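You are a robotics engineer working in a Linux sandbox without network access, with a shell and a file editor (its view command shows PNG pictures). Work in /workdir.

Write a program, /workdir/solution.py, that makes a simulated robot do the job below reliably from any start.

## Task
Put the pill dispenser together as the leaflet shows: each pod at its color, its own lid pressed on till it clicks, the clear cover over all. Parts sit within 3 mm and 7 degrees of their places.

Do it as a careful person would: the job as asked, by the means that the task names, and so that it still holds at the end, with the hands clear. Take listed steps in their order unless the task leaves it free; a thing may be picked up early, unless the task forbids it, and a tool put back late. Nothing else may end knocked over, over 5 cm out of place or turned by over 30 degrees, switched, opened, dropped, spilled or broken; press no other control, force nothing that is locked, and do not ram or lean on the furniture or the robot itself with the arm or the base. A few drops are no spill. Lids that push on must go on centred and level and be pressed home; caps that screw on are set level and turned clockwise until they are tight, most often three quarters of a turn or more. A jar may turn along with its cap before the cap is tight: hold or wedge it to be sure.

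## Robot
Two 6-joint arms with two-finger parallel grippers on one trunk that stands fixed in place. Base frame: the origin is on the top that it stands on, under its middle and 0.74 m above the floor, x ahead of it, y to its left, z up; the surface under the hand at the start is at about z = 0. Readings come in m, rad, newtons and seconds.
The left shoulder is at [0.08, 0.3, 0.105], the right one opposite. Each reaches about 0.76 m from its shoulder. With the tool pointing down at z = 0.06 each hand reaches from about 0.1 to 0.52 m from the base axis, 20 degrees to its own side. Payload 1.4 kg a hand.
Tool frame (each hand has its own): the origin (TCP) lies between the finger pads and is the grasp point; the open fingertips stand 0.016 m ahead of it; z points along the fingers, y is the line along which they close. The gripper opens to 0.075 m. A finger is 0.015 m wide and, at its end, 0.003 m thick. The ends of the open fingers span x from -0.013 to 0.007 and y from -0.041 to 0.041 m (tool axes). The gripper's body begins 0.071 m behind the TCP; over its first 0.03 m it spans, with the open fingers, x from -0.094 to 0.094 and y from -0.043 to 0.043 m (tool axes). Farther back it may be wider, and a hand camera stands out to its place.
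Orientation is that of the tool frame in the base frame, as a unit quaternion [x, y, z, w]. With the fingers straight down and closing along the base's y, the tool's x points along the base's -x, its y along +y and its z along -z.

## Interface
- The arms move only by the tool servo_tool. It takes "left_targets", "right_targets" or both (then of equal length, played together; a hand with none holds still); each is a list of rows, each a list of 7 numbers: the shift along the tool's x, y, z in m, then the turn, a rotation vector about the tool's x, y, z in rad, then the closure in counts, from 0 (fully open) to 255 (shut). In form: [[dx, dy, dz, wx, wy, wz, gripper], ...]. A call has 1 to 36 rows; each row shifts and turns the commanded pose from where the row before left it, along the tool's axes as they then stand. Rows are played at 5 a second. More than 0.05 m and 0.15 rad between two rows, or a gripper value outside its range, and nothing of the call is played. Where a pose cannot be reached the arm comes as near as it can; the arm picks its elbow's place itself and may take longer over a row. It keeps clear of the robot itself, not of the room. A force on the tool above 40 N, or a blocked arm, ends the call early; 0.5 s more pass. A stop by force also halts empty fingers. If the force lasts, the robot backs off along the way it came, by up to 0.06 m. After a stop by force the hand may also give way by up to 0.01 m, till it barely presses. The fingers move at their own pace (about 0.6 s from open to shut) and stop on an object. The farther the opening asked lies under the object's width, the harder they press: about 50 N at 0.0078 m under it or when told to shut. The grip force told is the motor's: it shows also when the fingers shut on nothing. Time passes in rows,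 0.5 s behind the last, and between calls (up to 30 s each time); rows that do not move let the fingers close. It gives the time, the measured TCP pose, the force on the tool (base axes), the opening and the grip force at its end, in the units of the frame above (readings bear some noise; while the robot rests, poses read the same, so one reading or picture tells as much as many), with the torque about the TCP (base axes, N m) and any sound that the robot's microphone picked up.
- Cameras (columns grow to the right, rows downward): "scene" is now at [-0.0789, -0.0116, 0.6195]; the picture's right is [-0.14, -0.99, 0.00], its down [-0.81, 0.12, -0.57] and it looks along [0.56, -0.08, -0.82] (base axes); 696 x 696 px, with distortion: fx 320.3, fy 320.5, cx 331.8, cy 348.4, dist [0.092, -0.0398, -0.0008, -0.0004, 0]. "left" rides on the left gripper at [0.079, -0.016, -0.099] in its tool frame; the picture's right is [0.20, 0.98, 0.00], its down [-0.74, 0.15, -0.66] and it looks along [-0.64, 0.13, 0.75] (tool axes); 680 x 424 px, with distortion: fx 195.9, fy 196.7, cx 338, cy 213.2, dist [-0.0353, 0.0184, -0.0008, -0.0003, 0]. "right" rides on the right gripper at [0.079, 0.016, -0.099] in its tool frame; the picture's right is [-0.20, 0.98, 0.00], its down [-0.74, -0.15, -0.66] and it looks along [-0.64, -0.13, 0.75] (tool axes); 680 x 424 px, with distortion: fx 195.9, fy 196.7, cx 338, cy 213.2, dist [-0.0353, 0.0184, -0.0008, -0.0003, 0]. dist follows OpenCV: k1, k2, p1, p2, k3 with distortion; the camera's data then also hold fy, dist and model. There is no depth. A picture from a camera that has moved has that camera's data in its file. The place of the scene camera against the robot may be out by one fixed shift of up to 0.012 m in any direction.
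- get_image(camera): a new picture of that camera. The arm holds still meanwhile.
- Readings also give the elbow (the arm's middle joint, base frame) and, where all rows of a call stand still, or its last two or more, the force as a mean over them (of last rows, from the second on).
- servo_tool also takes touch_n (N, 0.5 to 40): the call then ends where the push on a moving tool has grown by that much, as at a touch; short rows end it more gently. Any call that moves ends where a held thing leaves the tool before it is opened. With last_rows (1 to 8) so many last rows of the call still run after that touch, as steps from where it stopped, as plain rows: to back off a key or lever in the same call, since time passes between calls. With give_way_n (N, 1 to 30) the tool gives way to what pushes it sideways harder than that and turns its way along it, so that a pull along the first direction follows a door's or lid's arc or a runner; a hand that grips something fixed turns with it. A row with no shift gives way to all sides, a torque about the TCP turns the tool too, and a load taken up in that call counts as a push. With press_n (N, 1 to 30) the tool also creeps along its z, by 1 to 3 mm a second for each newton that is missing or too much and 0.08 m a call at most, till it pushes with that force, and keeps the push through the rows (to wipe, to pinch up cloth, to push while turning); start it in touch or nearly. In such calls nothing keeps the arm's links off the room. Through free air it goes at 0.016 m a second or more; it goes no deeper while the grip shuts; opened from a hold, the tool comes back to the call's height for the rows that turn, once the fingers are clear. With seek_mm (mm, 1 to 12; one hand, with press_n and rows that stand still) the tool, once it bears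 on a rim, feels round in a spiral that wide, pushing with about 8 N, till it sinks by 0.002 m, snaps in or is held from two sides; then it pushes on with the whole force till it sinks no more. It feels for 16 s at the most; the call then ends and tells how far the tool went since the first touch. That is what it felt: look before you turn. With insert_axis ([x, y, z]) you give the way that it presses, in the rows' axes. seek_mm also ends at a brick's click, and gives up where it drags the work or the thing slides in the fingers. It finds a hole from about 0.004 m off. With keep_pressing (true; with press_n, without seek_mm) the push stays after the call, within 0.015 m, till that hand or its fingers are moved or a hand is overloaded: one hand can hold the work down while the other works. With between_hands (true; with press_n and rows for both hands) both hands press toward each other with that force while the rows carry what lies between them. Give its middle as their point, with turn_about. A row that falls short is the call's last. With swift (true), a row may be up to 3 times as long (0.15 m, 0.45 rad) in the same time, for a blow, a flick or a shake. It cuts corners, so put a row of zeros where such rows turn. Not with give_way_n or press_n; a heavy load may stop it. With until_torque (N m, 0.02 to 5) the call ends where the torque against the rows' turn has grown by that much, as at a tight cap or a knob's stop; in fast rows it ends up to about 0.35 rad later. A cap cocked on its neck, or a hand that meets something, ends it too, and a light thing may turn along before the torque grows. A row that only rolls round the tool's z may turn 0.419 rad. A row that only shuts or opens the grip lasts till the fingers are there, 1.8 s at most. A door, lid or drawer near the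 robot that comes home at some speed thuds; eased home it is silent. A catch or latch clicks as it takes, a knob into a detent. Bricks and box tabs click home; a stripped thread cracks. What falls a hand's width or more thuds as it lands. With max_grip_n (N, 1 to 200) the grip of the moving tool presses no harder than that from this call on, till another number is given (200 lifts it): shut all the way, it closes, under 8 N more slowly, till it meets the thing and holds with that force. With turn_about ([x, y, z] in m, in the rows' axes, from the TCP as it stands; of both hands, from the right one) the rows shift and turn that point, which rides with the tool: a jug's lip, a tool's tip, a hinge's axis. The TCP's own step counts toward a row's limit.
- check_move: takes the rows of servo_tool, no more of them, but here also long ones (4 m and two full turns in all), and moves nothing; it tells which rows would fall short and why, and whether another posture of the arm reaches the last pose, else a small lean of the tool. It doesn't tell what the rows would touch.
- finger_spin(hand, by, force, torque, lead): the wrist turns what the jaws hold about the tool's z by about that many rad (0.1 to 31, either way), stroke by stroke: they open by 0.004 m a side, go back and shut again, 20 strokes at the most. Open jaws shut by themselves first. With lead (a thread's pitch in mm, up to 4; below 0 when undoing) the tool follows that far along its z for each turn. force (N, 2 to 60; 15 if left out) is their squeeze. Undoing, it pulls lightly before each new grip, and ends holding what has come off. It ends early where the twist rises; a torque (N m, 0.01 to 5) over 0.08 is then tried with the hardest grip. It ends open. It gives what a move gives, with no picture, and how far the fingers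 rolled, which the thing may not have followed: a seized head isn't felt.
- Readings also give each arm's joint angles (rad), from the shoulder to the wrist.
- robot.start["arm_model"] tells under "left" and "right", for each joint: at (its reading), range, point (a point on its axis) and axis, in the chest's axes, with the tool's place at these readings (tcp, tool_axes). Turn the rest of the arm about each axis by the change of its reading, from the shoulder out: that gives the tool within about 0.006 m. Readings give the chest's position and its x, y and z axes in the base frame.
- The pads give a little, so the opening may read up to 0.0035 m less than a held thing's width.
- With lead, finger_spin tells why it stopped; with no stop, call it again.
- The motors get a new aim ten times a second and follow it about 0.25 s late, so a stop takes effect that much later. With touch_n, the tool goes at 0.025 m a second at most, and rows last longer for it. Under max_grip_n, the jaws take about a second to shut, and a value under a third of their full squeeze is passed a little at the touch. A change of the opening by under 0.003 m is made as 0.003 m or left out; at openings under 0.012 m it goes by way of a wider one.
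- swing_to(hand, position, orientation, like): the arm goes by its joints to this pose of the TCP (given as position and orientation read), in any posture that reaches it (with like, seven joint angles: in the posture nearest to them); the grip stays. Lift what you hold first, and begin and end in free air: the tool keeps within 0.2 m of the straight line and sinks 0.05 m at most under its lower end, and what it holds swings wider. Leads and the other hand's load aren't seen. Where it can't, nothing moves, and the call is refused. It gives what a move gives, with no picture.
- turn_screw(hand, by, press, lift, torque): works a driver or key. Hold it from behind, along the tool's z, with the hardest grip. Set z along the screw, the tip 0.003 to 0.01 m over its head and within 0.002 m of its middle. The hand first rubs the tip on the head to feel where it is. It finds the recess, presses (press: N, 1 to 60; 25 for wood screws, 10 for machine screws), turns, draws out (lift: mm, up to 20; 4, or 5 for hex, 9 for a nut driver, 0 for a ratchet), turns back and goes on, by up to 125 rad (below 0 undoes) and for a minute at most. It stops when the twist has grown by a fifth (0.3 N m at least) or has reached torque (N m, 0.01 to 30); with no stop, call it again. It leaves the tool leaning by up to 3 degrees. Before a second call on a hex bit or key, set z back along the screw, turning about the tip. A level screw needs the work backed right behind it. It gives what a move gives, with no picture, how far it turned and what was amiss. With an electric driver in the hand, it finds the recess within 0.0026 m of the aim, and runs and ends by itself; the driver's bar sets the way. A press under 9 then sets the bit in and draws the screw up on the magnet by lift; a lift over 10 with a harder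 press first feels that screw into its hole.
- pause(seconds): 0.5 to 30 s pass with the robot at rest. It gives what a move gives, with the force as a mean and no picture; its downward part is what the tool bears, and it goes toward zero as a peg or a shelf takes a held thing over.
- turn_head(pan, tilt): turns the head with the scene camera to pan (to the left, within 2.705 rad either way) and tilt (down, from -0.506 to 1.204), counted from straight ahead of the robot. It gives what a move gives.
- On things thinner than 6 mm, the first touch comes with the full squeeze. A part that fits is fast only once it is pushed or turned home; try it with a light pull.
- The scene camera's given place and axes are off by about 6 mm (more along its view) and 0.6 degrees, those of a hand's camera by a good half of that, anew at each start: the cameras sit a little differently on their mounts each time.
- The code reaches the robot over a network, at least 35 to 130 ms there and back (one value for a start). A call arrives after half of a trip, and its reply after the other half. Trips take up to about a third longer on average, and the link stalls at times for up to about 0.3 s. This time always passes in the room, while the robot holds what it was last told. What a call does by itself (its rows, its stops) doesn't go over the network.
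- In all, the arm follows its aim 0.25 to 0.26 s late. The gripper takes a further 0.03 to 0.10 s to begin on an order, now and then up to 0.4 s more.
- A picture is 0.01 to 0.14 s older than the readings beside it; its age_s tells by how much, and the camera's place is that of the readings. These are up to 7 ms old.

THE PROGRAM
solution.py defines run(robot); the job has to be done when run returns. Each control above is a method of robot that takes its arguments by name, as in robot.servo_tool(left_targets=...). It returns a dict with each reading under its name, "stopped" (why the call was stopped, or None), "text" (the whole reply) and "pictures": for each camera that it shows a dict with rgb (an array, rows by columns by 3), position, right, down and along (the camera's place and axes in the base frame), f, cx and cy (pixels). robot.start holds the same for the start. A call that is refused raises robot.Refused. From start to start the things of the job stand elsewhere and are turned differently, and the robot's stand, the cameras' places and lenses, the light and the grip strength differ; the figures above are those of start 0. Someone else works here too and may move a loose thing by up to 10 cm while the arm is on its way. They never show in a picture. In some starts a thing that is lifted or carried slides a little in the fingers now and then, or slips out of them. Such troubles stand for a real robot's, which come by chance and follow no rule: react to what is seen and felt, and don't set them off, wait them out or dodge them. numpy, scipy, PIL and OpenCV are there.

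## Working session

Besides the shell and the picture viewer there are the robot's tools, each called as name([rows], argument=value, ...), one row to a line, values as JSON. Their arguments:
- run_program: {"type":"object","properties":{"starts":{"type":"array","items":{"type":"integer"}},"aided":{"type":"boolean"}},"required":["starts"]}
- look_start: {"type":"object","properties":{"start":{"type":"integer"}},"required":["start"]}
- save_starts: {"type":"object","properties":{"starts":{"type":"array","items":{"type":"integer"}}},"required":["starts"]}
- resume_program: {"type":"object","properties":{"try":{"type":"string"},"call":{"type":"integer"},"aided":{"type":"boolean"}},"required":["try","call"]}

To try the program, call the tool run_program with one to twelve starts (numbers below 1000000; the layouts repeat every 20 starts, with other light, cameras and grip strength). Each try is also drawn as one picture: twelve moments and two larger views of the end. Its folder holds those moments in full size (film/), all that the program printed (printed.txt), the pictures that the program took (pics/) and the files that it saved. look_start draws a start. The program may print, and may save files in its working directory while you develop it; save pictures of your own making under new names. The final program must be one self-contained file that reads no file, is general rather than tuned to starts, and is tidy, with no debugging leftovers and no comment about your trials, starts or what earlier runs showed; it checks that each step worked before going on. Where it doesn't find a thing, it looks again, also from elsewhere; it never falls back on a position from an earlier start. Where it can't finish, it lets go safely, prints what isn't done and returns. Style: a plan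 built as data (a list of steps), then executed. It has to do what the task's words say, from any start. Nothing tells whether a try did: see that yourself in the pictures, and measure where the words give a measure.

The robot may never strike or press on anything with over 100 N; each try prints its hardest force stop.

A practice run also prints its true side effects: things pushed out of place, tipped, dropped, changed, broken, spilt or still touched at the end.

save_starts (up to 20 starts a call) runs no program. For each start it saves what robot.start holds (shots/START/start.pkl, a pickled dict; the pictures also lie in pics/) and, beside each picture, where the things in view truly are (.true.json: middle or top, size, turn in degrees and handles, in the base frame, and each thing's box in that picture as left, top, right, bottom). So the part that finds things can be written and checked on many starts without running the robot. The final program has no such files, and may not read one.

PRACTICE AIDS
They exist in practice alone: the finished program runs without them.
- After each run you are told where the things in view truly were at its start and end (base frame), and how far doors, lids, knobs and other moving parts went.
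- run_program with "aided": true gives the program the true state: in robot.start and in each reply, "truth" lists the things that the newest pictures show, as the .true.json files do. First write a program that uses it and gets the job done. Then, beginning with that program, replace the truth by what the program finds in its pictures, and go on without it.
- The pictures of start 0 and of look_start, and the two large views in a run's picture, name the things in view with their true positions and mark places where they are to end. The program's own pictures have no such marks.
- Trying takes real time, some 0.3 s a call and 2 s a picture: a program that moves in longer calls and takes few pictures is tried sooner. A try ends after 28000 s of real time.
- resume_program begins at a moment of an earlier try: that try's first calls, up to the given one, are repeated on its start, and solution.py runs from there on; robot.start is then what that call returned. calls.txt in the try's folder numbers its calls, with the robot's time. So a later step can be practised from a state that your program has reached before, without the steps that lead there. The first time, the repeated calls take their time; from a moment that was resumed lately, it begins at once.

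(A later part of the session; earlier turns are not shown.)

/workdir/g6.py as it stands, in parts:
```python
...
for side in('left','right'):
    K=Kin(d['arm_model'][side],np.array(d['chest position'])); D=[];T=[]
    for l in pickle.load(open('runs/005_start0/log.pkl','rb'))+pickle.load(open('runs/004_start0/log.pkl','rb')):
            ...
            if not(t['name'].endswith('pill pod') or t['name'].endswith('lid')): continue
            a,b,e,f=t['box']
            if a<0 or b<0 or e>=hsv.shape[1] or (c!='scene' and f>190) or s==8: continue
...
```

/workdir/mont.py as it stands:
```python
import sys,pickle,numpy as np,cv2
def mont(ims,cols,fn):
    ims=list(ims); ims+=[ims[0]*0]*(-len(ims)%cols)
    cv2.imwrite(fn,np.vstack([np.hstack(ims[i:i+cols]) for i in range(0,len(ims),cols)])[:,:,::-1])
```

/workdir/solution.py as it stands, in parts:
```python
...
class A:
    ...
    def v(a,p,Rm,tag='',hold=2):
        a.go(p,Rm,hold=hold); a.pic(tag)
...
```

```bash
cd /workdir; sed -i "s/            a,b,e,f=t\['box'\]/            if 'box' not in t: continue\n            a,b,e,f=t['box']/" g6.py; python3 g6.py | tail -14
```

```text
blue pill pod 18 hue [223. 223. 225. 227. 227.] sat [0.45 0.45 0.57] val [0.19 0.33 0.47]
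blue pod lid 28 hue [221. 221. 223. 224. 225.] sat [0.43 0.45 0.57] val [0.31 0.61 0.96]
green pill pod 21 hue [ 96.  97. 103. 107. 107.] sat [0.53 0.57 0.62] val [0.19 0.28 0.37]
green pod lid 27 hue [ 95.  97. 103. 110. 125.] sat [0.41 0.44 0.54] val [0.37 0.51 0.8 ]
orange pill pod 19 hue [19. 19. 22. 24. 24.] sat [0.54 0.57 0.73] val [0.38 0.47 0.6 ]
orange pod lid 33 hue [22. 23. 25. 29. 45.] sat [0.43 0.49 0.69] val [0.63 0.89 1.  ]
purple pill pod 21 hue [272. 273. 282. 297. 305.] sat [0.4  0.43 0.47] val [0.2  0.31 0.43]
purple pod lid 27 hue [265. 276. 286. 295. 297.] sat [0.41 0.43 0.45] val [0.34 0.5  0.87]
red pill pod 26 hue [1. 1. 2. 5. 5.] sat [0.49 0.6  0.7 ] val [0.26 0.37 0.53]
red pod lid 24 hue [2. 2. 3. 6. 6.] sat [0.51 0.59 0.66] val [0.55 0.79 0.99]
teal pill pod 37 hue [170. 172. 179. 182. 183.] sat [0.48 0.54 0.66] val [0.22 0.29 0.43]
teal pod lid 17 hue [169. 169. 178. 182. 182.] sat [0.38 0.4  0.48] val [0.49 0.76 0.96]
yellow pill pod 36 hue [42. 43. 45. 47. 49.] sat [0.59 0.6  0.79] val [0.23 0.41 0.6 ]
yellow pod lid 33 hue [45. 45. 50. 56. 60.] sat [0.4  0.47 0.67] val [0.64 0.95 1.  ]
```

```bash
mkdir -p /workdir/src; cd /workdir; cat > src/a_base.py <<'E'
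"""Assemble the pill dispenser: pods into the holder, lids onto the pods, the cover over all.

The arms' readings are too coarse for these fits, so every grasp and every fit is aimed with the
hand camera, by matching models of the parts to the edges in its picture. Poses are 4 x 4 matrices
in the base frame. A thing's own frame lies in the middle of its underside, with x along the row
of pockets (when assembled) and z up.
"""
from dataclasses import dataclass
from itertools import product

import cv2
import numpy as np
from numpy.linalg import inv, norm
from scipy.optimize import linear_sum_assignment
from scipy.spatial.transform import Rotation

MM = 1e-3
DEG = np.pi / 180
RANDOM = np.random.default_rng(0)


class Trouble(Exception):
    """A step did not go as planned."""


# ---------------------------------------------------------------- poses

def pose(shift=(0, 0, 0), turn=(0, 0, 0)):
    """The pose (or stack of poses) with this shift and rotation vector."""
    shift, turn = np.broadcast_arrays(np.array(shift, float), np.array(turn, float))
    result = np.tile(np.eye(4), shift.shape[:-1] + (1, 1))
    result[..., :3, :3] = Rotation.from_rotvec(turn.copy()).as_matrix()
    result[..., :3, 3] = shift
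    return result


def twist(vector):
    """The pose (or stack of poses) for six numbers: shift, then rotation vector."""
    return pose(vector[..., :3], vector[..., 3:6])


def untwist(matrix):
    return np.r_[matrix[:3, 3], Rotation.from_matrix(matrix[:3, :3]).as_rotvec()]


def carry(matrix, points):
    """Points carried by a pose, or by each of a stack of poses."""
    shift = matrix[:3, 3] if matrix.ndim == 2 else matrix[:, None, :3, 3]
    return np.asarray(points) @ np.swapaxes(matrix[..., :3, :3], -1, -2) + shift


def yaw_of(matrix):
    return np.arctan2(matrix[1, 0], matrix[0, 0])


def upright(place, yaw):
    return pose(place, (0, 0, yaw))


def raised(matrix, height):
    return pose((0, 0, height)) @ matrix


def tilt_of(matrix):
    return np.arccos(np.clip(matrix[2, 2], -1, 1))


def apart(first, second):
    return norm(first[:3, 3] - second[:3, 3])


def wrap(angle, period=2 * np.pi):
    return (angle + period / 2) % period - period / 2


def unit(vectors):
    return vectors / (norm(vectors, axis=-1, keepdims=True) + 1e-12)


def spread(*values):
    """Six uncertainties of a pose, from three in mm and three in degrees."""
    return np.array(values, float) * [MM, MM, MM, DEG, DEG, DEG]


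def scatter(poses, sigma):
    """Each of the poses, disturbed at random in its own frame."""
    return poses @ twist(RANDOM.normal(size=(len(poses), 6)) * sigma)


def search(score, poses, sigma, rounds=7):
    """The best pose and its score, found by sampling ever closer round the best ones so far."""
    for step in range(rounds):
        scores = np.concatenate([score(poses[i:i + 2000]) for i in range(0, len(poses), 2000)])
        best = poses[np.argsort(-scores)[:12]]
        poses = np.concatenate([best, scatter(np.repeat(best, 60, 0), sigma * 0.65 ** step)])
    return best[0], scores.max()

E
cat > src/b_shapes.py <<'E'

# ---------------------------------------------------------------- the things' shapes

HUES = {"red": 2, "orange": 24, "yellow": 48, "green": 103, "teal": 178, "blue": 224,
        "purple": 284}
COLORS = list(HUES)

# What an edge looks like from inside to outside: the outline of a colored, a light or a dark
# thing, a lit top turning into a shaded side, or the border of a label.
COLORED, LIGHT, DARK, CREASE, LABEL = range(5)

POCKET_PITCH, POCKET_Y, POCKET_FLOOR, POCKET_RIM = 35 * MM, 5.5 * MM, 12 * MM, 20 * MM
MAT_THICKNESS = 6 * MM


def box(half_x, half_y, bottom, top, x=0.0, y=0.0):
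    """The lowest and highest corner of a box given in mm."""
    return np.array([[x - half_x, y - half_y, bottom], [x + half_x, y + half_y, top]]) * MM


def corners(block):
    return np.array(list(product(*block.T)))


def outline_edges(block, kind, radius, foot_radius):
    """A box's rounded edges, each as (start, end, normals of its two faces, radius, kind)."""
    edges, axes = [], np.eye(3)
    for (along, first, second), i, j in product([(0, 2, 1), (1, 2, 0), (2, 1, 0)], (0, 1), (0, 1)):
        rounding = (foot_radius if (first, i) == (2, 0) else radius) * MM
        normals = axes[first] * (2 * i - 1), axes[second] * (2 * j - 1)
        ends = block.copy()
        ends[:, first], ends[:, second] = block[i, first], block[j, second]
        edges.append((*(ends - rounding * sum(normals)), *normals, rounding, kind))
    return edges


def top_edges(block, kind, hollow=False):
    """The four edges round the top of a box, or round the mouth of a hollow."""
    return [(start, end, top, -side if hollow else side, 0.0, kind)
            for start, end, top, side, _, _ in outline_edges(block, kind, 0, 0) if top[2] > 0]


class Shape:
    """A thing's solid boxes and points sampled along its edges."""

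    def __init__(self, boxes, edges, step):
        self.boxes = np.array(boxes)
        self.corners = np.concatenate([corners(block) for block in boxes])
        self.bounds = np.array([self.corners.min(0), self.corners.max(0)])
        self.middle = self.bounds.mean(0)
        samples = []
        for start, end, *rest in edges:
            length = norm(end - start)
            margin = min(2.5 * MM / length, 0.4)
            for share in np.linspace(margin, 1 - margin, max(2, int(length / step) - 1)):
                samples.append((start + share * (end - start), unit(end - start), *rest))
        self.point, self.along, self.face, self.side, self.radius, self.kind = map(
            np.array, zip(*samples))

    def edges_from(self, eye):
        """The edge points that show from `eye`, their directions, outward vectors and kinds."""
        sight = unit(eye - self.point)
        face, side = (self.face * sight).sum(1), (self.side * sight).sum(1)
        across = unit(np.cross(self.along, sight))
        across *= np.sign((across * (self.face + self.side)).sum(1))[:, None]
        point = self.point + across * self.radius[:, None]
        outline = self.kind < CREASE
        beside = point + across * 0.7 * MM
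        free = ~self.hides(eye, beside + (beside - eye))
        inner = (face > 0.15) & ((side > 0.15) | (side < -0.02) | (self.kind == LABEL))
        inner &= ~self.hides(eye, point + sight * 2 * MM) & ~free
        keep = np.where(outline, (face * side < 0) & free, inner)
        outward = np.where(outline[:, None], across, self.side)
        return point[keep], self.along[keep], outward[keep], self.kind[keep]

    def hides(self, eye, points, margin=0.0):
        """Whether the shape lies between `eye` and each point (all in its own frame)."""
        rays = (points - eye + 1e-12)[:, None]
        first = (self.boxes[:, 0] - margin - eye) / rays
        second = (self.boxes[:, 1] + margin - eye) / rays
        enter, leave = np.minimum(first, second).max(2), np.maximum(first, second).min(2)
        return ((enter < leave) & (enter < 1) & (leave > 0)).any(1)


def pod_shape():
    body, neck, mouth = box(15, 21, 0, 22), box(12.8, 18.8, 22, 28), box(10.3, 16.3, 22, 28)
    return Shape([body, neck],
                 outline_edges(body, COLORED, 1.0, 0.5) + outline_edges(neck, COLORED, 0.6, 0)
                 + top_edges(mouth, CREASE, hollow=True) + top_edges(neck, CREASE), 2.5 * MM)


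def lid_shape():
    body = box(15, 21, 0, 11)
    return Shape([body], outline_edges(body, COLORED, 1.5, 0.5)
                 + top_edges(box(14.7, 20.7, 0, 10.4), CREASE), 2 * MM)


def holder_shape():
    plate, frame = box(132, 38.5, 0, 12), box(124.3, 24.6, 12, 20, y=5.5)
    edges = outline_edges(plate, LIGHT, 2.2, 2.2) + top_edges(frame, CREASE)
    for x in np.arange(-3, 4) * 35:
        edges += top_edges(box(15.7, 21.7, 12, 20, x, 5.5), CREASE, hollow=True)
        edges += top_edges(box(15.1, 5.5, 12, 12.3, x, -30.6), LABEL)
    return Shape([plate, frame], edges, 4 * MM)


POD, LID, HOLDER = pod_shape(), lid_shape(), holder_shape()
COVER = Shape([box(127, 28, 0, 40)], outline_edges(box(127, 28, 0, 40), LIGHT, 1.5, 0), 5 * MM)


class Fingers:
    """The two fingers' outlines as the hand's own camera sees them, in the tool frame."""

    OUTLINES = np.array([
        [(-54.0, -2.6, -37.5), (-9.3, 0.1, 13.5), (4.4, -0.6, 18.6), (6.0, -3.0, 16.6),
         (5.9, -7.8, -10.4), (5.9, -25.0, -51.8)],
        [(-48.3, 1.8, -32.7), (-7.1, -0.4, 15.3), (4.7, 0.1, 17.6), (8.0, 1.2, 14.1),
         (8.1, 5.9, -12.6), (8.8, 19.5, -47.1)]]) * MM

    def __init__(self, sign, opening):
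        shifts = np.array([[(0, -opening / 2, 0)], [(0, opening / 2, 0)]])
        self.outlines = (self.OUTLINES + shifts) * (1, sign, 1)

    def edges_from(self, _eye):
        samples = []
        for line in self.outlines:
            for start, end, count in zip(line, line[1:], (14, 4, 2, 8, 12)):
                for share in np.linspace(0.15, 0.85, count):
                    point = start + share * (end - start)
                    samples.append((point, unit(end - start), unit(point - line.mean(0)), DARK))
        return tuple(map(np.array, zip(*samples)))

E
cat > src/c_vision.py <<'E'

# ---------------------------------------------------------------- pictures

def camera_pose(picture):
    """The camera's pose as the robot reports it."""
    axes = np.array([picture["right"], picture["down"], picture["along"]]).T
    return pose(picture["position"], Rotation.from_matrix(axes).as_rotvec())


def sample(image, pixels, method=cv2.INTER_LINEAR):
    """The image's values at a 2-D array of pixel positions."""
    return cv2.remap(image, pixels.astype(np.float32), None, method,
                     borderMode=cv2.BORDER_REPLICATE)


class View:
    """A picture, the best estimate of its camera's pose, and which pixels show the room."""

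    def __init__(self, picture, camera):
        self.camera = camera
        self.focal = np.array([picture["f"], picture.get("fy", picture["f"])])
        self.centre = np.array([picture["cx"], picture["cy"]])
        self.distortion = np.array(picture.get("dist", np.zeros(5)), float)
        self.rgb = cv2.GaussianBlur(np.asarray(picture["rgb"], np.float32), (0, 0), 0.6)
        self.gray = self.rgb.mean(2)
        self.hue, self.saturation, self.value = cv2.split(
            cv2.cvtColor(self.rgb, cv2.COLOR_RGB2HSV))
        self.saturation *= self.value / (self.value + 8)
        self.clear = np.zeros_like(self.gray)
        self.clear[3:-3, 3:-3] = 1

    def project(self, points):
        local = carry(inv(self.camera), points)
        depth = np.maximum(local[..., 2], 1e-3)
        x, y = local[..., 0] / depth, local[..., 1] / depth
        k1, k2, p1, p2, k3 = self.distortion
        r2 = np.minimum(x * x + y * y, 1.3 * ((self.centre / self.focal) ** 2).sum())
        gain = 1 + r2 * (k1 + r2 * (k2 + r2 * k3)) + np.clip(2 * (p1 * y + p2 * x), -0.1, 0.1)
        return np.stack([x * gain + p2 * r2, y * gain + p1 * r2], -1) * self.focal + self.centre

    def on_level(self, pixel, height):
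        """The point at this height that the pixel shows, or None."""
        flat = cv2.undistortPoints(((pixel - self.centre) / self.focal).reshape(1, 1, 2),
                                   np.eye(3), self.distortion).ravel()
        ray, eye = self.camera[:3, :3] @ np.r_[flat, 1], self.camera[:3, 3]
        return eye + ray * (height - eye[2]) / ray[2] if ray[2] < -0.1 else None

    def mask_gripper(self, fingers, tool):
        """Mark the fingers, and the gripper's body behind them, as not showing the room."""
        hand = np.zeros(self.gray.shape, np.uint8)
        lines = self.project(carry(tool, fingers.outlines))
        roots = lines[:, (0, -1)].reshape(-1, 2)
        body = np.concatenate([roots + step for step in ((0, 0), (-40, 20), (40, 20), (0, 400))])
        for points in (*lines, body):
            cv2.fillConvexPoly(hand, cv2.convexHull(np.round(points).astype(np.int32)), 1)
        self.clear[cv2.dilate(hand, np.ones((5, 5), np.uint8)) > 0] = 0

    def purity(self, color):
        """For each pixel, how strongly it has this color (0 to 1)."""
        hue = HUES[color]
        off = wrap(self.hue - hue, 360)
        if hue < 60:
            # Overexposure clips the red channel first, which pushes warm hues toward yellow.
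            off -= np.clip(off, 0, (4 if color == "red" else 16) * (self.value > 248))
        return (self.saturation * np.exp(-(off / (13 if hue < 60 else 30)) ** 4)).astype(np.float32)


@dataclass
class Match:
    """A fitted pose, its covariance (own frame), and the share and number of edge points found."""
    pose: np.ndarray
    covariance: np.ndarray
    share: float
    count: int


def visible_edges(view, shape, place, others):
    """The shape's edge points in view: points, pixels, outward normals in the picture, kinds."""
    eye = view.camera[:3, 3]
    point, along, outward, kind = shape.edges_from(carry(inv(place), eye))
    world = carry(place, point)
    pixel = view.project(world)
    normal = unit(view.project(carry(place, point + along * 1e-4)) - pixel)[:, ::-1] * (-1, 1)
    outside = view.project(carry(place, point + outward * 1e-4)) - pixel
    normal *= np.sign((outside * normal).sum(1))[:, None]
    keep = sample(view.clear, pixel[None])[0] > 0.99 if len(point) else np.zeros(0, bool)
    for other, other_place in others:
        back = inv(other_place)
        keep &= ~other.hides(carry(back, eye), carry(back, world), 0.7 * MM)
    return point[keep], pixel[keep], normal[keep], kind[keep]


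def edge_strength(view, pixel, normal, kind, reach, purity):
    """How much the picture looks like each edge at offsets of up to `reach` along its normal."""
    offsets = np.arange(-reach - 2, reach + 2.1, 0.5)
    line = pixel[:, None] + normal[:, None] * offsets[:, None]
    rgb = sample(view.rgb, line, cv2.INTER_CUBIC)
    fall = rgb[:, 3:-5] - rgb[:, 5:-3]
    strength = fall.mean(2)
    strength[kind == DARK] *= -1
    strength[kind == LABEL] = -fall.min(2)[kind == LABEL]
    if purity is not None:
        pure = sample(purity, line)
        gate = np.clip((pure[:, :-8] - pure[:, 8:] - 0.05) / 0.1, 0, 1)
        chroma = norm(fall - fall.mean(2, keepdims=True), axis=2)
        strength[kind == COLORED] = (1.5 * chroma * gate)[kind == COLORED]
        strength *= pure[:, :-8] > 0.12
    return offsets[4:-4], np.maximum(strength, 0)


def fit(view, shape, expected, sigma, color=None, others=(), reach=6, start=None):
    """Match a shape's edges to the picture, within about `sigma` of the expected pose."""
    place = expected if start is None else start
    purity = view.purity(color) if color else None
    prior = np.diag(1 / np.r_[sigma, 0.25] ** 2)  # the last unknown: how much outlines swell, px
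    for span in (reach, max(reach // 2, 3), 3, 2, 2):
        point, pixel, normal, kind = visible_edges(view, shape, place, others)
        if len(point) < 12:
            return Match(expected, np.diag(sigma ** 2), 0.0, 0)
        moved = view.project(carry(place @ twist(np.eye(6) * 1e-5), point)) - pixel
        slope = np.c_[(moved * normal).sum(2).T / 1e-5, kind < CREASE]
        offsets, strength = edge_strength(view, pixel, normal, kind, span, purity)
        drift = np.r_[untwist(inv(expected) @ place), 0]
        if span > 3:
            place = place @ twist(coarse_step(slope, offsets, strength, prior, drift))
            continue
        offset, found = edge_peaks(offsets, strength)
        step = np.zeros(7)
        for _ in range(6):
            miss = offset - slope @ step
            weighted = slope.T * (2 * found / (1 + (miss / (0.3 * span)) ** 2))
            covariance = inv(weighted @ slope + prior)
            step = covariance @ (weighted @ offset - prior @ drift)
        place = place @ twist(step)
    good = (found > 0.3) & (abs(miss) < 0.9)
    return Match(place, covariance[:6, :6], good.mean(), int(good.sum()))


def coarse_step(slope, offsets, strength, prior, drift):
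    """The change of pose that lays the most edge points on edges, found by sampling."""
    span, rows = offsets[-1], np.arange(len(slope))
    root = np.linalg.cholesky(inv(slope.T @ slope / len(slope) * (4 / span) ** 2 + prior))
    votes = (strength / (strength + 10)).astype(np.float32)
    best = np.zeros((1, 7))
    for scale in (1, 0.6, 0.35, 0.2, 0.1):
        soft = cv2.GaussianBlur(votes, (0, 1), 0.5 + 0.3 * span * scale)
        soft[:, (0, -1)] = 0
        steps = best[RANDOM.integers(len(best), size=800)]
        steps = np.concatenate([best, steps + scale * RANDOM.normal(size=(800, 7)) @ root.T])
        index = np.clip(np.round((steps @ slope.T + span) * 2), 0, len(offsets) - 1).astype(int)
        cost = ((steps + drift) @ prior * (steps + drift)).sum(1)
        best = steps[np.argsort(0.3 * cost - soft[rows, index].sum(1))[:10]]
    return best[0]


def edge_peaks(offsets, strength):
    """Where each edge point's strongest edge lies, and how far it can be trusted (0 to 1)."""
    rows, peak = np.arange(len(strength)), strength.argmax(1)
    inner = np.clip(peak, 1, len(offsets) - 2)
    before, top, after = (strength[rows, inner + k] for k in (-1, 0, 1))
    between = np.clip(0.5 * (before - after) / np.minimum(before - 2 * top + after, -1e-6), -1, 1)
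    return offsets[inner] + 0.5 * between, (peak == inner) * np.clip((top - 1.5) / 6, 0, 1)


# ---------------------------------------------------------------- finding things

def border(half_x, half_y, z, count):
    """Points along the sides of a rectangle in mm, `count` on each long side."""
    long_sides = [(x, y, z) for x in np.linspace(-120, 120, count) for y in (-half_y, half_y)]
    ends = [(x, y, z) for x in (-half_x, half_x) for y in np.linspace(-22, 22, count // 2)]
    return np.array(long_sides + ends) * MM


LABEL_POINTS = np.array([(35 * k + x, y, 12.3) for k in range(-3, 4)
                         for x in (-12.5, 0, 12.5) for y in (-34, -27)]) * MM


def holder_score(view):
    """A function that rates poses of the holder: a light plate with a row of colored labels."""
    light = np.log(cv2.GaussianBlur(view.value, (0, 0), 1.5) + 10)
    chroma = cv2.GaussianBlur(view.saturation * view.value, (0, 0), 1.0)
    inside, outside = border(127, 33, 12, 12), border(144, 52, 6, 12)

    def score(poses):
        def contrast(image, first, second, scale):
            first, second = view.project(carry(poses, first)), view.project(carry(poses, second))
            seen = sample(view.clear, first) * sample(view.clear, second)
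            votes = np.tanh((sample(image, first) - sample(image, second)) / scale) * seen
            return votes.sum(1) / np.maximum(seen.sum(1), 0.7 * seen.shape[1])

        return (contrast(light, inside, outside, 0.4)
                + contrast(chroma, LABEL_POINTS, LABEL_POINTS + (0, 10 * MM, 4 * MM), 50))

    return score


def label_order(view, holder):
    """The colors of the holder's labels, from its -x end on."""
    pixels = view.project(carry(holder, LABEL_POINTS)).reshape(7, -1, 2)
    votes = np.array([sample(view.purity(color), pixels).mean(1) for color in COLORS])
    return [COLORS[k] for k in linear_sum_assignment(-votes.T)[1]]


def hull_of(pixels):
    return cv2.convexHull(np.asarray(pixels, np.float32))[:, 0]


def centroid(hull):
    moments = cv2.moments(hull)
    return np.array([moments["m10"], moments["m01"]]) / max(moments["m00"], 1e-9)


def color_patches(view, color):
    """Convex outlines of the picture's patches of this color."""
    purity, patches = view.purity(color) * view.clear, []
    for level in (0.24, 0.36, 0.5):
        mask = cv2.morphologyEx((purity > level).astype(np.uint8), cv2.MORPH_CLOSE, np.ones((3, 3)))
        for contour in cv2.findContours(mask, cv2.RETR_EXTERNAL, cv2.CHAIN_APPROX_SIMPLE)[0]:
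            if cv2.contourArea(contour) < 50:
                continue
            hull = hull_of(contour)
            if all(overlap(hull, other) < 0.85 for other in patches):
                patches.append(hull)
    return patches


def overlap(first, second):
    """Intersection over union of two convex outlines."""
    both = np.concatenate([first, second])
    low, scale = both.min(0), 63 / max(np.ptp(both, axis=0).max(), 1)
    masks = np.zeros((2, 64, 64), np.uint8)
    for mask, hull in zip(masks, (first, second)):
        cv2.fillConvexPoly(mask, np.round((hull - low) * scale).astype(np.int32), 1)
    return masks.all(0).sum() / masks.any(0).sum()


def poses_for_patch(view, patch, shape, ground, lying=np.eye(4)):
    """Poses of the shape on the ground that would show as this patch, the likeliest first."""
    centred = lying @ pose(-shape.middle)
    height = ground - carry(centred, shape.corners)[:, 2].min()
    middle = centroid(patch)
    place = view.on_level(middle, height)
    if place is None:
        return []
    rated = []
    for yaw in np.arange(0, 2 * np.pi if abs(lying[2, 2]) < 0.5 else np.pi, 15 * DEG):
        hull = hull_of(view.project(carry(upright(place, yaw) @ centred, shape.corners)))
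        if not 0.4 < cv2.contourArea(patch) / cv2.contourArea(hull) < 1.7:
            continue
        shift = middle - centroid(hull)
        better = view.on_level(middle + shift, height)
        if better is not None:
            rated.append((overlap(patch, hull + shift), upright(better, yaw) @ centred))
    return [guess for rating, guess in sorted(rated, key=lambda r: -r[0]) if rating > 0.5]


def color_agreement(view, shape, place, color, others=()):
    """How well the shape at this pose is filled with its color and not surrounded by it (to 1)."""
    hull = hull_of(view.project(carry(place, shape.corners)))
    mask = np.zeros(view.gray.shape, np.uint8)
    cv2.fillConvexPoly(mask, np.round(np.clip(hull, -5e3, 5e3)).astype(np.int32), 1)
    clear = (view.clear > 0).astype(np.uint8)
    for other, other_place in others:
        outline = hull_of(view.project(carry(other_place, other.corners)))
        cv2.fillConvexPoly(clear, np.round(np.clip(outline, -5e3, 5e3)).astype(np.int32), 0)
    ring = cv2.dilate(mask, np.ones((11, 11))) - cv2.dilate(mask, np.ones((5, 5)))
    purity = view.purity(color)
    inside, around = purity[(mask & clear) > 0], purity[(ring & clear) > 0]
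    if len(inside) < 30 or not len(around):
        return 0.0
    level = max(0.2, 0.6 * np.median(inside))
    return (inside > level).mean() - (around > level).mean()


def find_parts(view, shape, color, ground, wanted, sigma, lying=np.eye(4)):
    """Rated matches of a pod or lid to the picture's patches whose place passes `wanted`."""
    found = []
    for patch in color_patches(view, color):
        guesses = [g for g in poses_for_patch(view, patch, shape, ground, lying) if wanted(g)]
        for guess in guesses[:4:3]:
            match = fit(view, shape, guess, sigma, color, reach=4)
            found.append((match.share * color_agreement(view, shape, match.pose, color), match))
    return sorted(found, key=lambda rated: -rated[0])

E
cat > dev.py <<'E'
import glob,pickle,json,sys,time
for _f in sorted(glob.glob('/workdir/src/[a-y]_*.py')): exec(compile(open(_f).read(),_f,'exec'))
from mont import mont
np.set_printoptions(suppress=True,linewidth=200,precision=2)
def tpose(t): return upright([*t['centre'][:2],t['centre'][2]-t['size'][2]/2],np.radians(t['yaw']))
def truth(s): return {t['name']:t for c in ('scene','left','right') for t in json.load(open(f'/workdir/shots/{s}/pics/000_{c}.true.json'))['things']}
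def start(s): return pickle.load(open(f'/workdir/shots/{s}/start.pkl','rb'))
def mmdeg(T): return (untwist(T)/spread(1,1,1,1,1,1)).round(1)
def draw(v,shape,T,im=None,z=2,col=(255,0,0),others=()):
    if im is None: im=cv2.resize(np.clip(v.rgb,0,255).astype('uint8'),None,fx=z,fy=z,interpolation=cv2.INTER_CUBIC)
    for p in visible_edges(v,shape,T,others)[1]: cv2.circle(im,tuple(((p+.5)*z*16-8).astype(int)),14,col,-1,cv2.LINE_AA,4)
    return im
E
cat > t1.py <<'E'
from dev import *
for s in range(20):
    d=start(s); tr=truth(s); p=d['pictures']['scene']; v=View(p,camera_pose(p)); t0=time.time()
    g=np.array(list(product(np.arange(.12,.58,.015),np.arange(-.45,.46,.02),[0.],[0],[0],np.arange(-150,-29,8)*DEG)))
    T,sc=search(holder_score(v),twist(g),spread(10,6,0,0,0,4)); m=fit(v,HOLDER,T,spread(8,8,8,.5,.5,3),reach=4)
    H=tpose(tr['pill pod holder']) if 'pill pod holder' in tr else tpose(tr['pill pod board'])@pose((0,-.04,.006)) if 'pill pod board' in tr else None
    print(s,'%.2f %.2f'%(sc,m.share),mmdeg(inv(H)@m.pose) if H is not None else '',label_order(v,m.pose)==COLORS,'%.1fs'%(time.time()-t0),end=' ')
    z=m.pose[2,3]; out=[];lo=9;hi=0;E=[]
    for c in COLORS:
        for sh,nm in((POD,' pill pod'),(LID,' pod lid')):
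            f=find_parts(v,sh,c,z,lambda g:-.1<g[0,3]<.65 and abs(g[1,3])<.75 and (inv(m.pose)@g)[1,3]<.23,spread(10,10,3,4,4,15)); t=tpose(tr[c+nm])
            ok=[x for x in f if apart(x[1].pose,t)<.035]; bad=[x for x in f if apart(x[1].pose,t)>=.035]
            a=ok[0][0] if ok else 0; b=bad[0][0] if bad else 0
            if ok: E.append(abs(wrap(yaw_of(ok[0][1].pose)-yaw_of(t),np.pi))/DEG)
            if a<b+.05 or a<.4: out.append('%s %.2f/%.2f'%(c+nm[-4:],a,b))
    print('yaw',np.sort(E)[-2:].round(),'%.1fs'%(time.time()-t0),out)
E
python3 t1.py
```

```text
0 1.30 0.85 [-6.4 -3.6  2.3  0.7  0.2  0.4] True 0.4s yaw [2. 4.] 7.7s ['red lid 0.70/0.73', 'yellow lid 0.75/0.71', 'green lid 0.71/0.82', 'blue lid 0.76/0.82', 'purple lid 0.71/0.73']
1 1.26 0.93 [-8.2  6.8 -2.4  0.5 -0.1 -0.8] True 0.4s yaw [2. 2.] 8.8s ['orange lid 0.88/0.83', 'green lid 0.77/0.75', 'teal lid 0.75/0.70', 'blue lid 0.64/0.80', 'purple lid 0.60/0.81']
2 1.04 0.95 [-14.1  -4.1  -3.5   0.5   0.3   1.1] True 0.4s yaw [3. 3.] 8.9s ['orange lid 0.85/0.87', 'yellow lid 0.82/0.78', 'green lid 0.69/0.82', 'teal lid 0.68/0.73', 'blue lid 0.69/0.70', 'purple lid 0.53/0.70']
3 1.28 0.85 [-7.1 -3.9  2.2  0.6  0.5  0.1] True 0.4s yaw [2. 4.] 9.8s ['red lid 0.65/0.71', 'yellow lid 0.79/0.78', 'green lid 0.63/0.78', 'blue lid 0.66/0.79', 'purple lid 0.00/0.72']
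4 1.32 0.90 [ 9.1 10.6  2.9  0.7  0.1  0.5] True 0.4s yaw [2. 2.] 9.2s ['orange lid 0.87/0.86', 'teal pod 0.58/0.54', 'teal lid 0.86/0.82', 'blue lid 0.74/0.88', 'purple lid 0.00/0.73']
5 1.21 0.92  True 0.5s yaw [3. 3.] 9.9s ['red lid 0.78/0.81', 'yellow lid 0.81/0.78', 'teal lid 0.72/0.74', 'blue lid 0.72/0.78', 'purple lid 0.62/0.72']
6 1.27 0.83  True 0.5s yaw [2. 2.] 10.8s ['red lid 0.78/0.77', 'orange lid 0.72/0.76', 'yellow lid 0.76/0.77', 'green lid 0.65/0.73', 'teal lid 0.83/0.79', 'blue lid 0.75/0.79', 'purple lid 0.68/0.80']
7 1.33 0.77  True 0.5s yaw [2. 5.] 9.8s ['red lid 0.81/0.90', 'orange lid 0.74/0.76', 'green lid 0.69/0.78', 'teal lid 0.75/0.74', 'blue lid 0.79/0.80', 'purple lid 0.68/0.77']
8 1.28 0.94  True 0.5s yaw [2. 9.] 7.2s ['red pod 0.00/0.47', 'orange pod 0.00/0.41', 'green pod 0.00/0.47', 'teal pod 0.72/0.67', 'blue lid 0.66/0.74', 'purple lid 0.67/0.66']
9 1.31 0.81  True 0.5s yaw [2. 4.] 10.2s ['red lid 0.78/0.84', 'orange lid 0.80/0.76', 'yellow lid 0.79/0.77', 'green lid 0.72/0.67', 'teal lid 0.73/0.75', 'blue lid 0.75/0.78', 'purple lid 0.70/0.77']
10 1.29 0.93  True 0.5s yaw [ 5. 43.] 10.3s ['orange lid 0.67/0.93', 'green lid 0.73/0.76', 'teal lid 0.76/0.77', 'blue pod 0.17/0.34', 'purple lid 0.67/0.73']
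11 1.20 0.79 [ 9.3 -3.8  5.   0.7 -0.1  0.2] True 0.4s yaw [1. 2.] 8.7s ['red lid 0.77/0.76', 'orange lid 0.82/0.89', 'yellow lid 0.80/0.78', 'blue lid 0.64/0.78', 'purple lid 0.63/0.74']
12 1.06 0.92 [-5.9  6.8 -2.2  0.7  0.3  0.2] True 0.5s yaw [2. 2.] 9.6s ['red lid 0.66/0.73', 'orange lid 0.90/0.89', 'teal lid 0.65/0.72', 'blue lid 0.68/0.74', 'purple lid 0.54/0.56']
13 1.19 0.91  True 0.4s yaw [2. 3.] 9.0s ['red lid 0.69/0.70', 'orange lid 0.82/0.80', 'green lid 0.67/0.86', 'blue lid 0.64/0.72', 'purple lid 0.65/0.76']
14 0.85 0.58  True 0.5s yaw [3. 6.] 9.5s ['red lid 0.71/0.70', 'orange lid 0.81/0.83', 'yellow lid 0.79/0.86', 'teal lid 0.67/0.62', 'blue lid 0.72/0.71', 'purple pod 0.00/0.00', 'purple lid 0.00/0.46']
15 1.22 0.93  True 0.5s yaw [1. 1.] 9.1s ['red lid 0.73/0.80', 'orange lid 0.74/0.97', 'blue lid 0.71/0.74', 'purple lid 0.00/0.78']
16 1.27 0.95 [-10.5  -3.3  -6.    0.6   0.4   0.2] True 0.5s yaw [3. 4.] 10.0s ['red lid 0.81/0.81', 'orange lid 0.69/0.77', 'teal lid 0.78/0.76', 'blue lid 0.69/0.78', 'purple lid 0.70/0.79']
17 1.24 0.93  True 0.5s yaw [2. 2.] 9.2s ['red lid 0.64/0.73', 'orange lid 0.73/0.72', 'yellow lid 0.70/0.67', 'green lid 0.68/0.78', 'teal lid 0.71/0.76', 'blue lid 0.59/0.89', 'purple lid 0.65/0.73']
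18 1.18 0.93 [-9.  -5.2 -3.9  0.6  0.4  0.9] True 0.4s yaw [3. 4.] 8.8s ['red lid 0.71/0.80', 'green lid 0.65/0.89', 'blue lid 0.66/0.78', 'purple lid 0.63/0.72']
19 1.17 0.81  True 0.4s yaw [2. 3.] 9.1s ['red lid 0.82/0.78', 'orange lid 0.79/0.90', 'yellow lid 0.72/0.71', 'green lid 0.77/0.89', 'teal lid 0.77/0.75', 'blue lid 0.66/0.76', 'purple lid 0.64/0.68']
```

```bash
cd /workdir; cat > t2.py <<'E'
from dev import *
R={'raw':[], 'mat':[], 'white':[]}
for s in range(20):
    d=start(s); tr=truth(s); p=d['pictures']['scene']; v=View(p,camera_pose(p))
    g=np.array(list(product(np.arange(.12,.58,.015),np.arange(-.45,.46,.02),[0.],[0],[0],np.arange(-150,-29,8)*DEG)))
    T,sc=search(holder_score(v),twist(g),spread(10,6,0,0,0,4)); m=fit(v,HOLDER,T,spread(8,8,8,.5,.5,3),reach=4)
    mat=np.median(sample(v.rgb,v.project(carry(m.pose,border(150,60,0,30)))[None])[0],0)
    w=sample(v.rgb,v.project(carry(m.pose,np.array(list(product(np.arange(-.12,.12,.002),np.arange(-.015,.03,.004),[.016])))))[None])[0]; cl=(w.max(1)>250).mean(); w=np.median(w[w.max(1)<250],0)
    hv=[np.percentile(d['pictures'][c]['rgb'][:180].max(2),[50,99]) for c in('left','right')]
    print(s,mat.round(),mat/mat[1],w.round(),w/w[1],'%.2f'%cl,*hv)
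    if s==8: continue
    for k,gain in(('raw',np.ones(3)),('mat',mat[1]/mat),('white',w[1]/w)):
        row=[]
        for c in COLORS:
            a,b,e,f=[t for t in json.load(open(f'shots/{s}/pics/000_scene.true.json'))['things'] if t['name']==c+' pill pod'][0]['box']; x=(e-a)//4;y=(f-b)//4
            h=cv2.cvtColor((v.rgb[b+y:f-y,a+x:e-x]*gain).astype('f'),cv2.COLOR_RGB2HSV).reshape(-1,3); row.append([np.median(wrap(h[:,0]-HUES[c],360)),np.median(h[:,1])])
        R[k].append(row)
for k,a in R.items(): a=np.array(a); print(k,a[...,0].min(0).round(),a[...,0].max(0).round(),np.sort(a[...,1],0)[1])
E
python3 t2.py
```

```text
0 [135. 146. 146.] [0.92 1.   1.  ] [224. 230. 228.] [0.97 1.   0.99] 0.31 [114. 238.] [135. 239.]
1 [109. 113. 113.] [0.97 1.   1.  ] [198. 194. 191.] [1.02 1.   0.98] 0.00 [103. 169.] [ 99. 199.]
2 [97. 97. 86.] [1.   1.   0.89] [176. 167. 149.] [1.05 1.   0.89] 0.00 [104. 148.] [121. 249.]
3 [130. 134. 133.] [0.97 1.   0.99] [224. 219. 215.] [1.02 1.   0.98] 0.01 [133. 192.] [133. 251.]
4 [135. 142. 141.] [0.95 1.   0.99] [230. 231. 228.] [0.99 1.   0.98] 0.03 [137. 200.] [141. 242.]
5 [136. 133. 129.] [1.02 1.   0.96] [232. 221. 214.] [1.05 1.   0.97] 0.00 [134. 180.] [157. 254.]
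6 [137. 142. 142.] [0.97 1.   1.  ] [235. 231. 227.] [1.02 1.   0.98] 0.14 [121. 154.] [158. 255.]
7 [143. 144. 144.] [0.99 1.   1.  ] [235. 230. 228.] [1.02 1.   0.99] 0.37 [145. 188.] [167. 255.]
8 [119. 126. 124.] [0.95 1.   0.99] [215. 213. 207.] [1.01 1.   0.97] 0.02 [133. 208.] [129. 211.]
9 [116. 119. 115.] [0.97 1.   0.97] [212. 211. 206.] [1.   1.   0.98] 0.00 [164. 209.] [152. 249.]
10 [128. 130. 128.] [0.98 1.   0.98] [225. 218. 213.] [1.03 1.   0.98] 0.00 [140. 178.] [137. 252.]
11 [151. 152. 147.] [0.99 1.   0.97] [235. 229. 219.] [1.03 1.   0.96] 0.48 [144. 210.] [136. 235.]
12 [122. 116. 104.] [1.05 1.   0.89] [217. 198. 175.] [1.09 1.   0.88] 0.00 [ 99.5 144. ] [123. 254.]
13 [129. 132. 126.] [0.97 1.   0.95] [231. 225. 212.] [1.03 1.   0.95] 0.01 [116. 149.] [119. 225.]
14 [194. 182. 167.] [1.06 1.   0.92] [223. 213. 198.] [1.04 1.   0.93] 0.75 [139. 202.] [146. 231.]
15 [111. 111. 108.] [1.   1.   0.97] [203. 195. 188.] [1.04 1.   0.96] 0.00 [114. 172.] [109. 203.]
16 [117. 117. 118.] [0.99 1.   1.  ] [215. 206. 203.] [1.04 1.   0.98] 0.00 [162. 238.] [156. 248.]
17 [134. 142. 133.] [0.95 1.   0.94] [228. 227. 215.] [1.   1.   0.95] 0.07 [126. 232.] [146. 255.]
18 [125. 125. 117.] [1.   1.   0.93] [220. 210. 195.] [1.05 1.   0.93] 0.00 [126. 170.] [140. 255.]
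19 [120. 121. 116.] [1.   1.   0.96] [226. 216. 204.] [1.05 1.   0.95] 0.00 [138. 192.] [203. 255.]
raw [ -2.  -6.  -6.  -7.  -8.  -1. -12.] [ 2. -1.  2.  5.  4.  3. 21.] [0.62 0.5  0.74 0.55 0.55 0.43 0.4 ]
mat [-2. -7. -7. -2.  2.  1. -6.] [ 1. -1. -3.  4.  5.  5.  2.] [0.65 0.54 0.75 0.55 0.56 0.41 0.43]
white [ -2.  -6.  -4.  -3.   1.  -0. -10.] [ 1. -1. -0.  6.  6.  3.  4.] [0.63 0.51 0.73 0.54 0.58 0.45 0.44]
```

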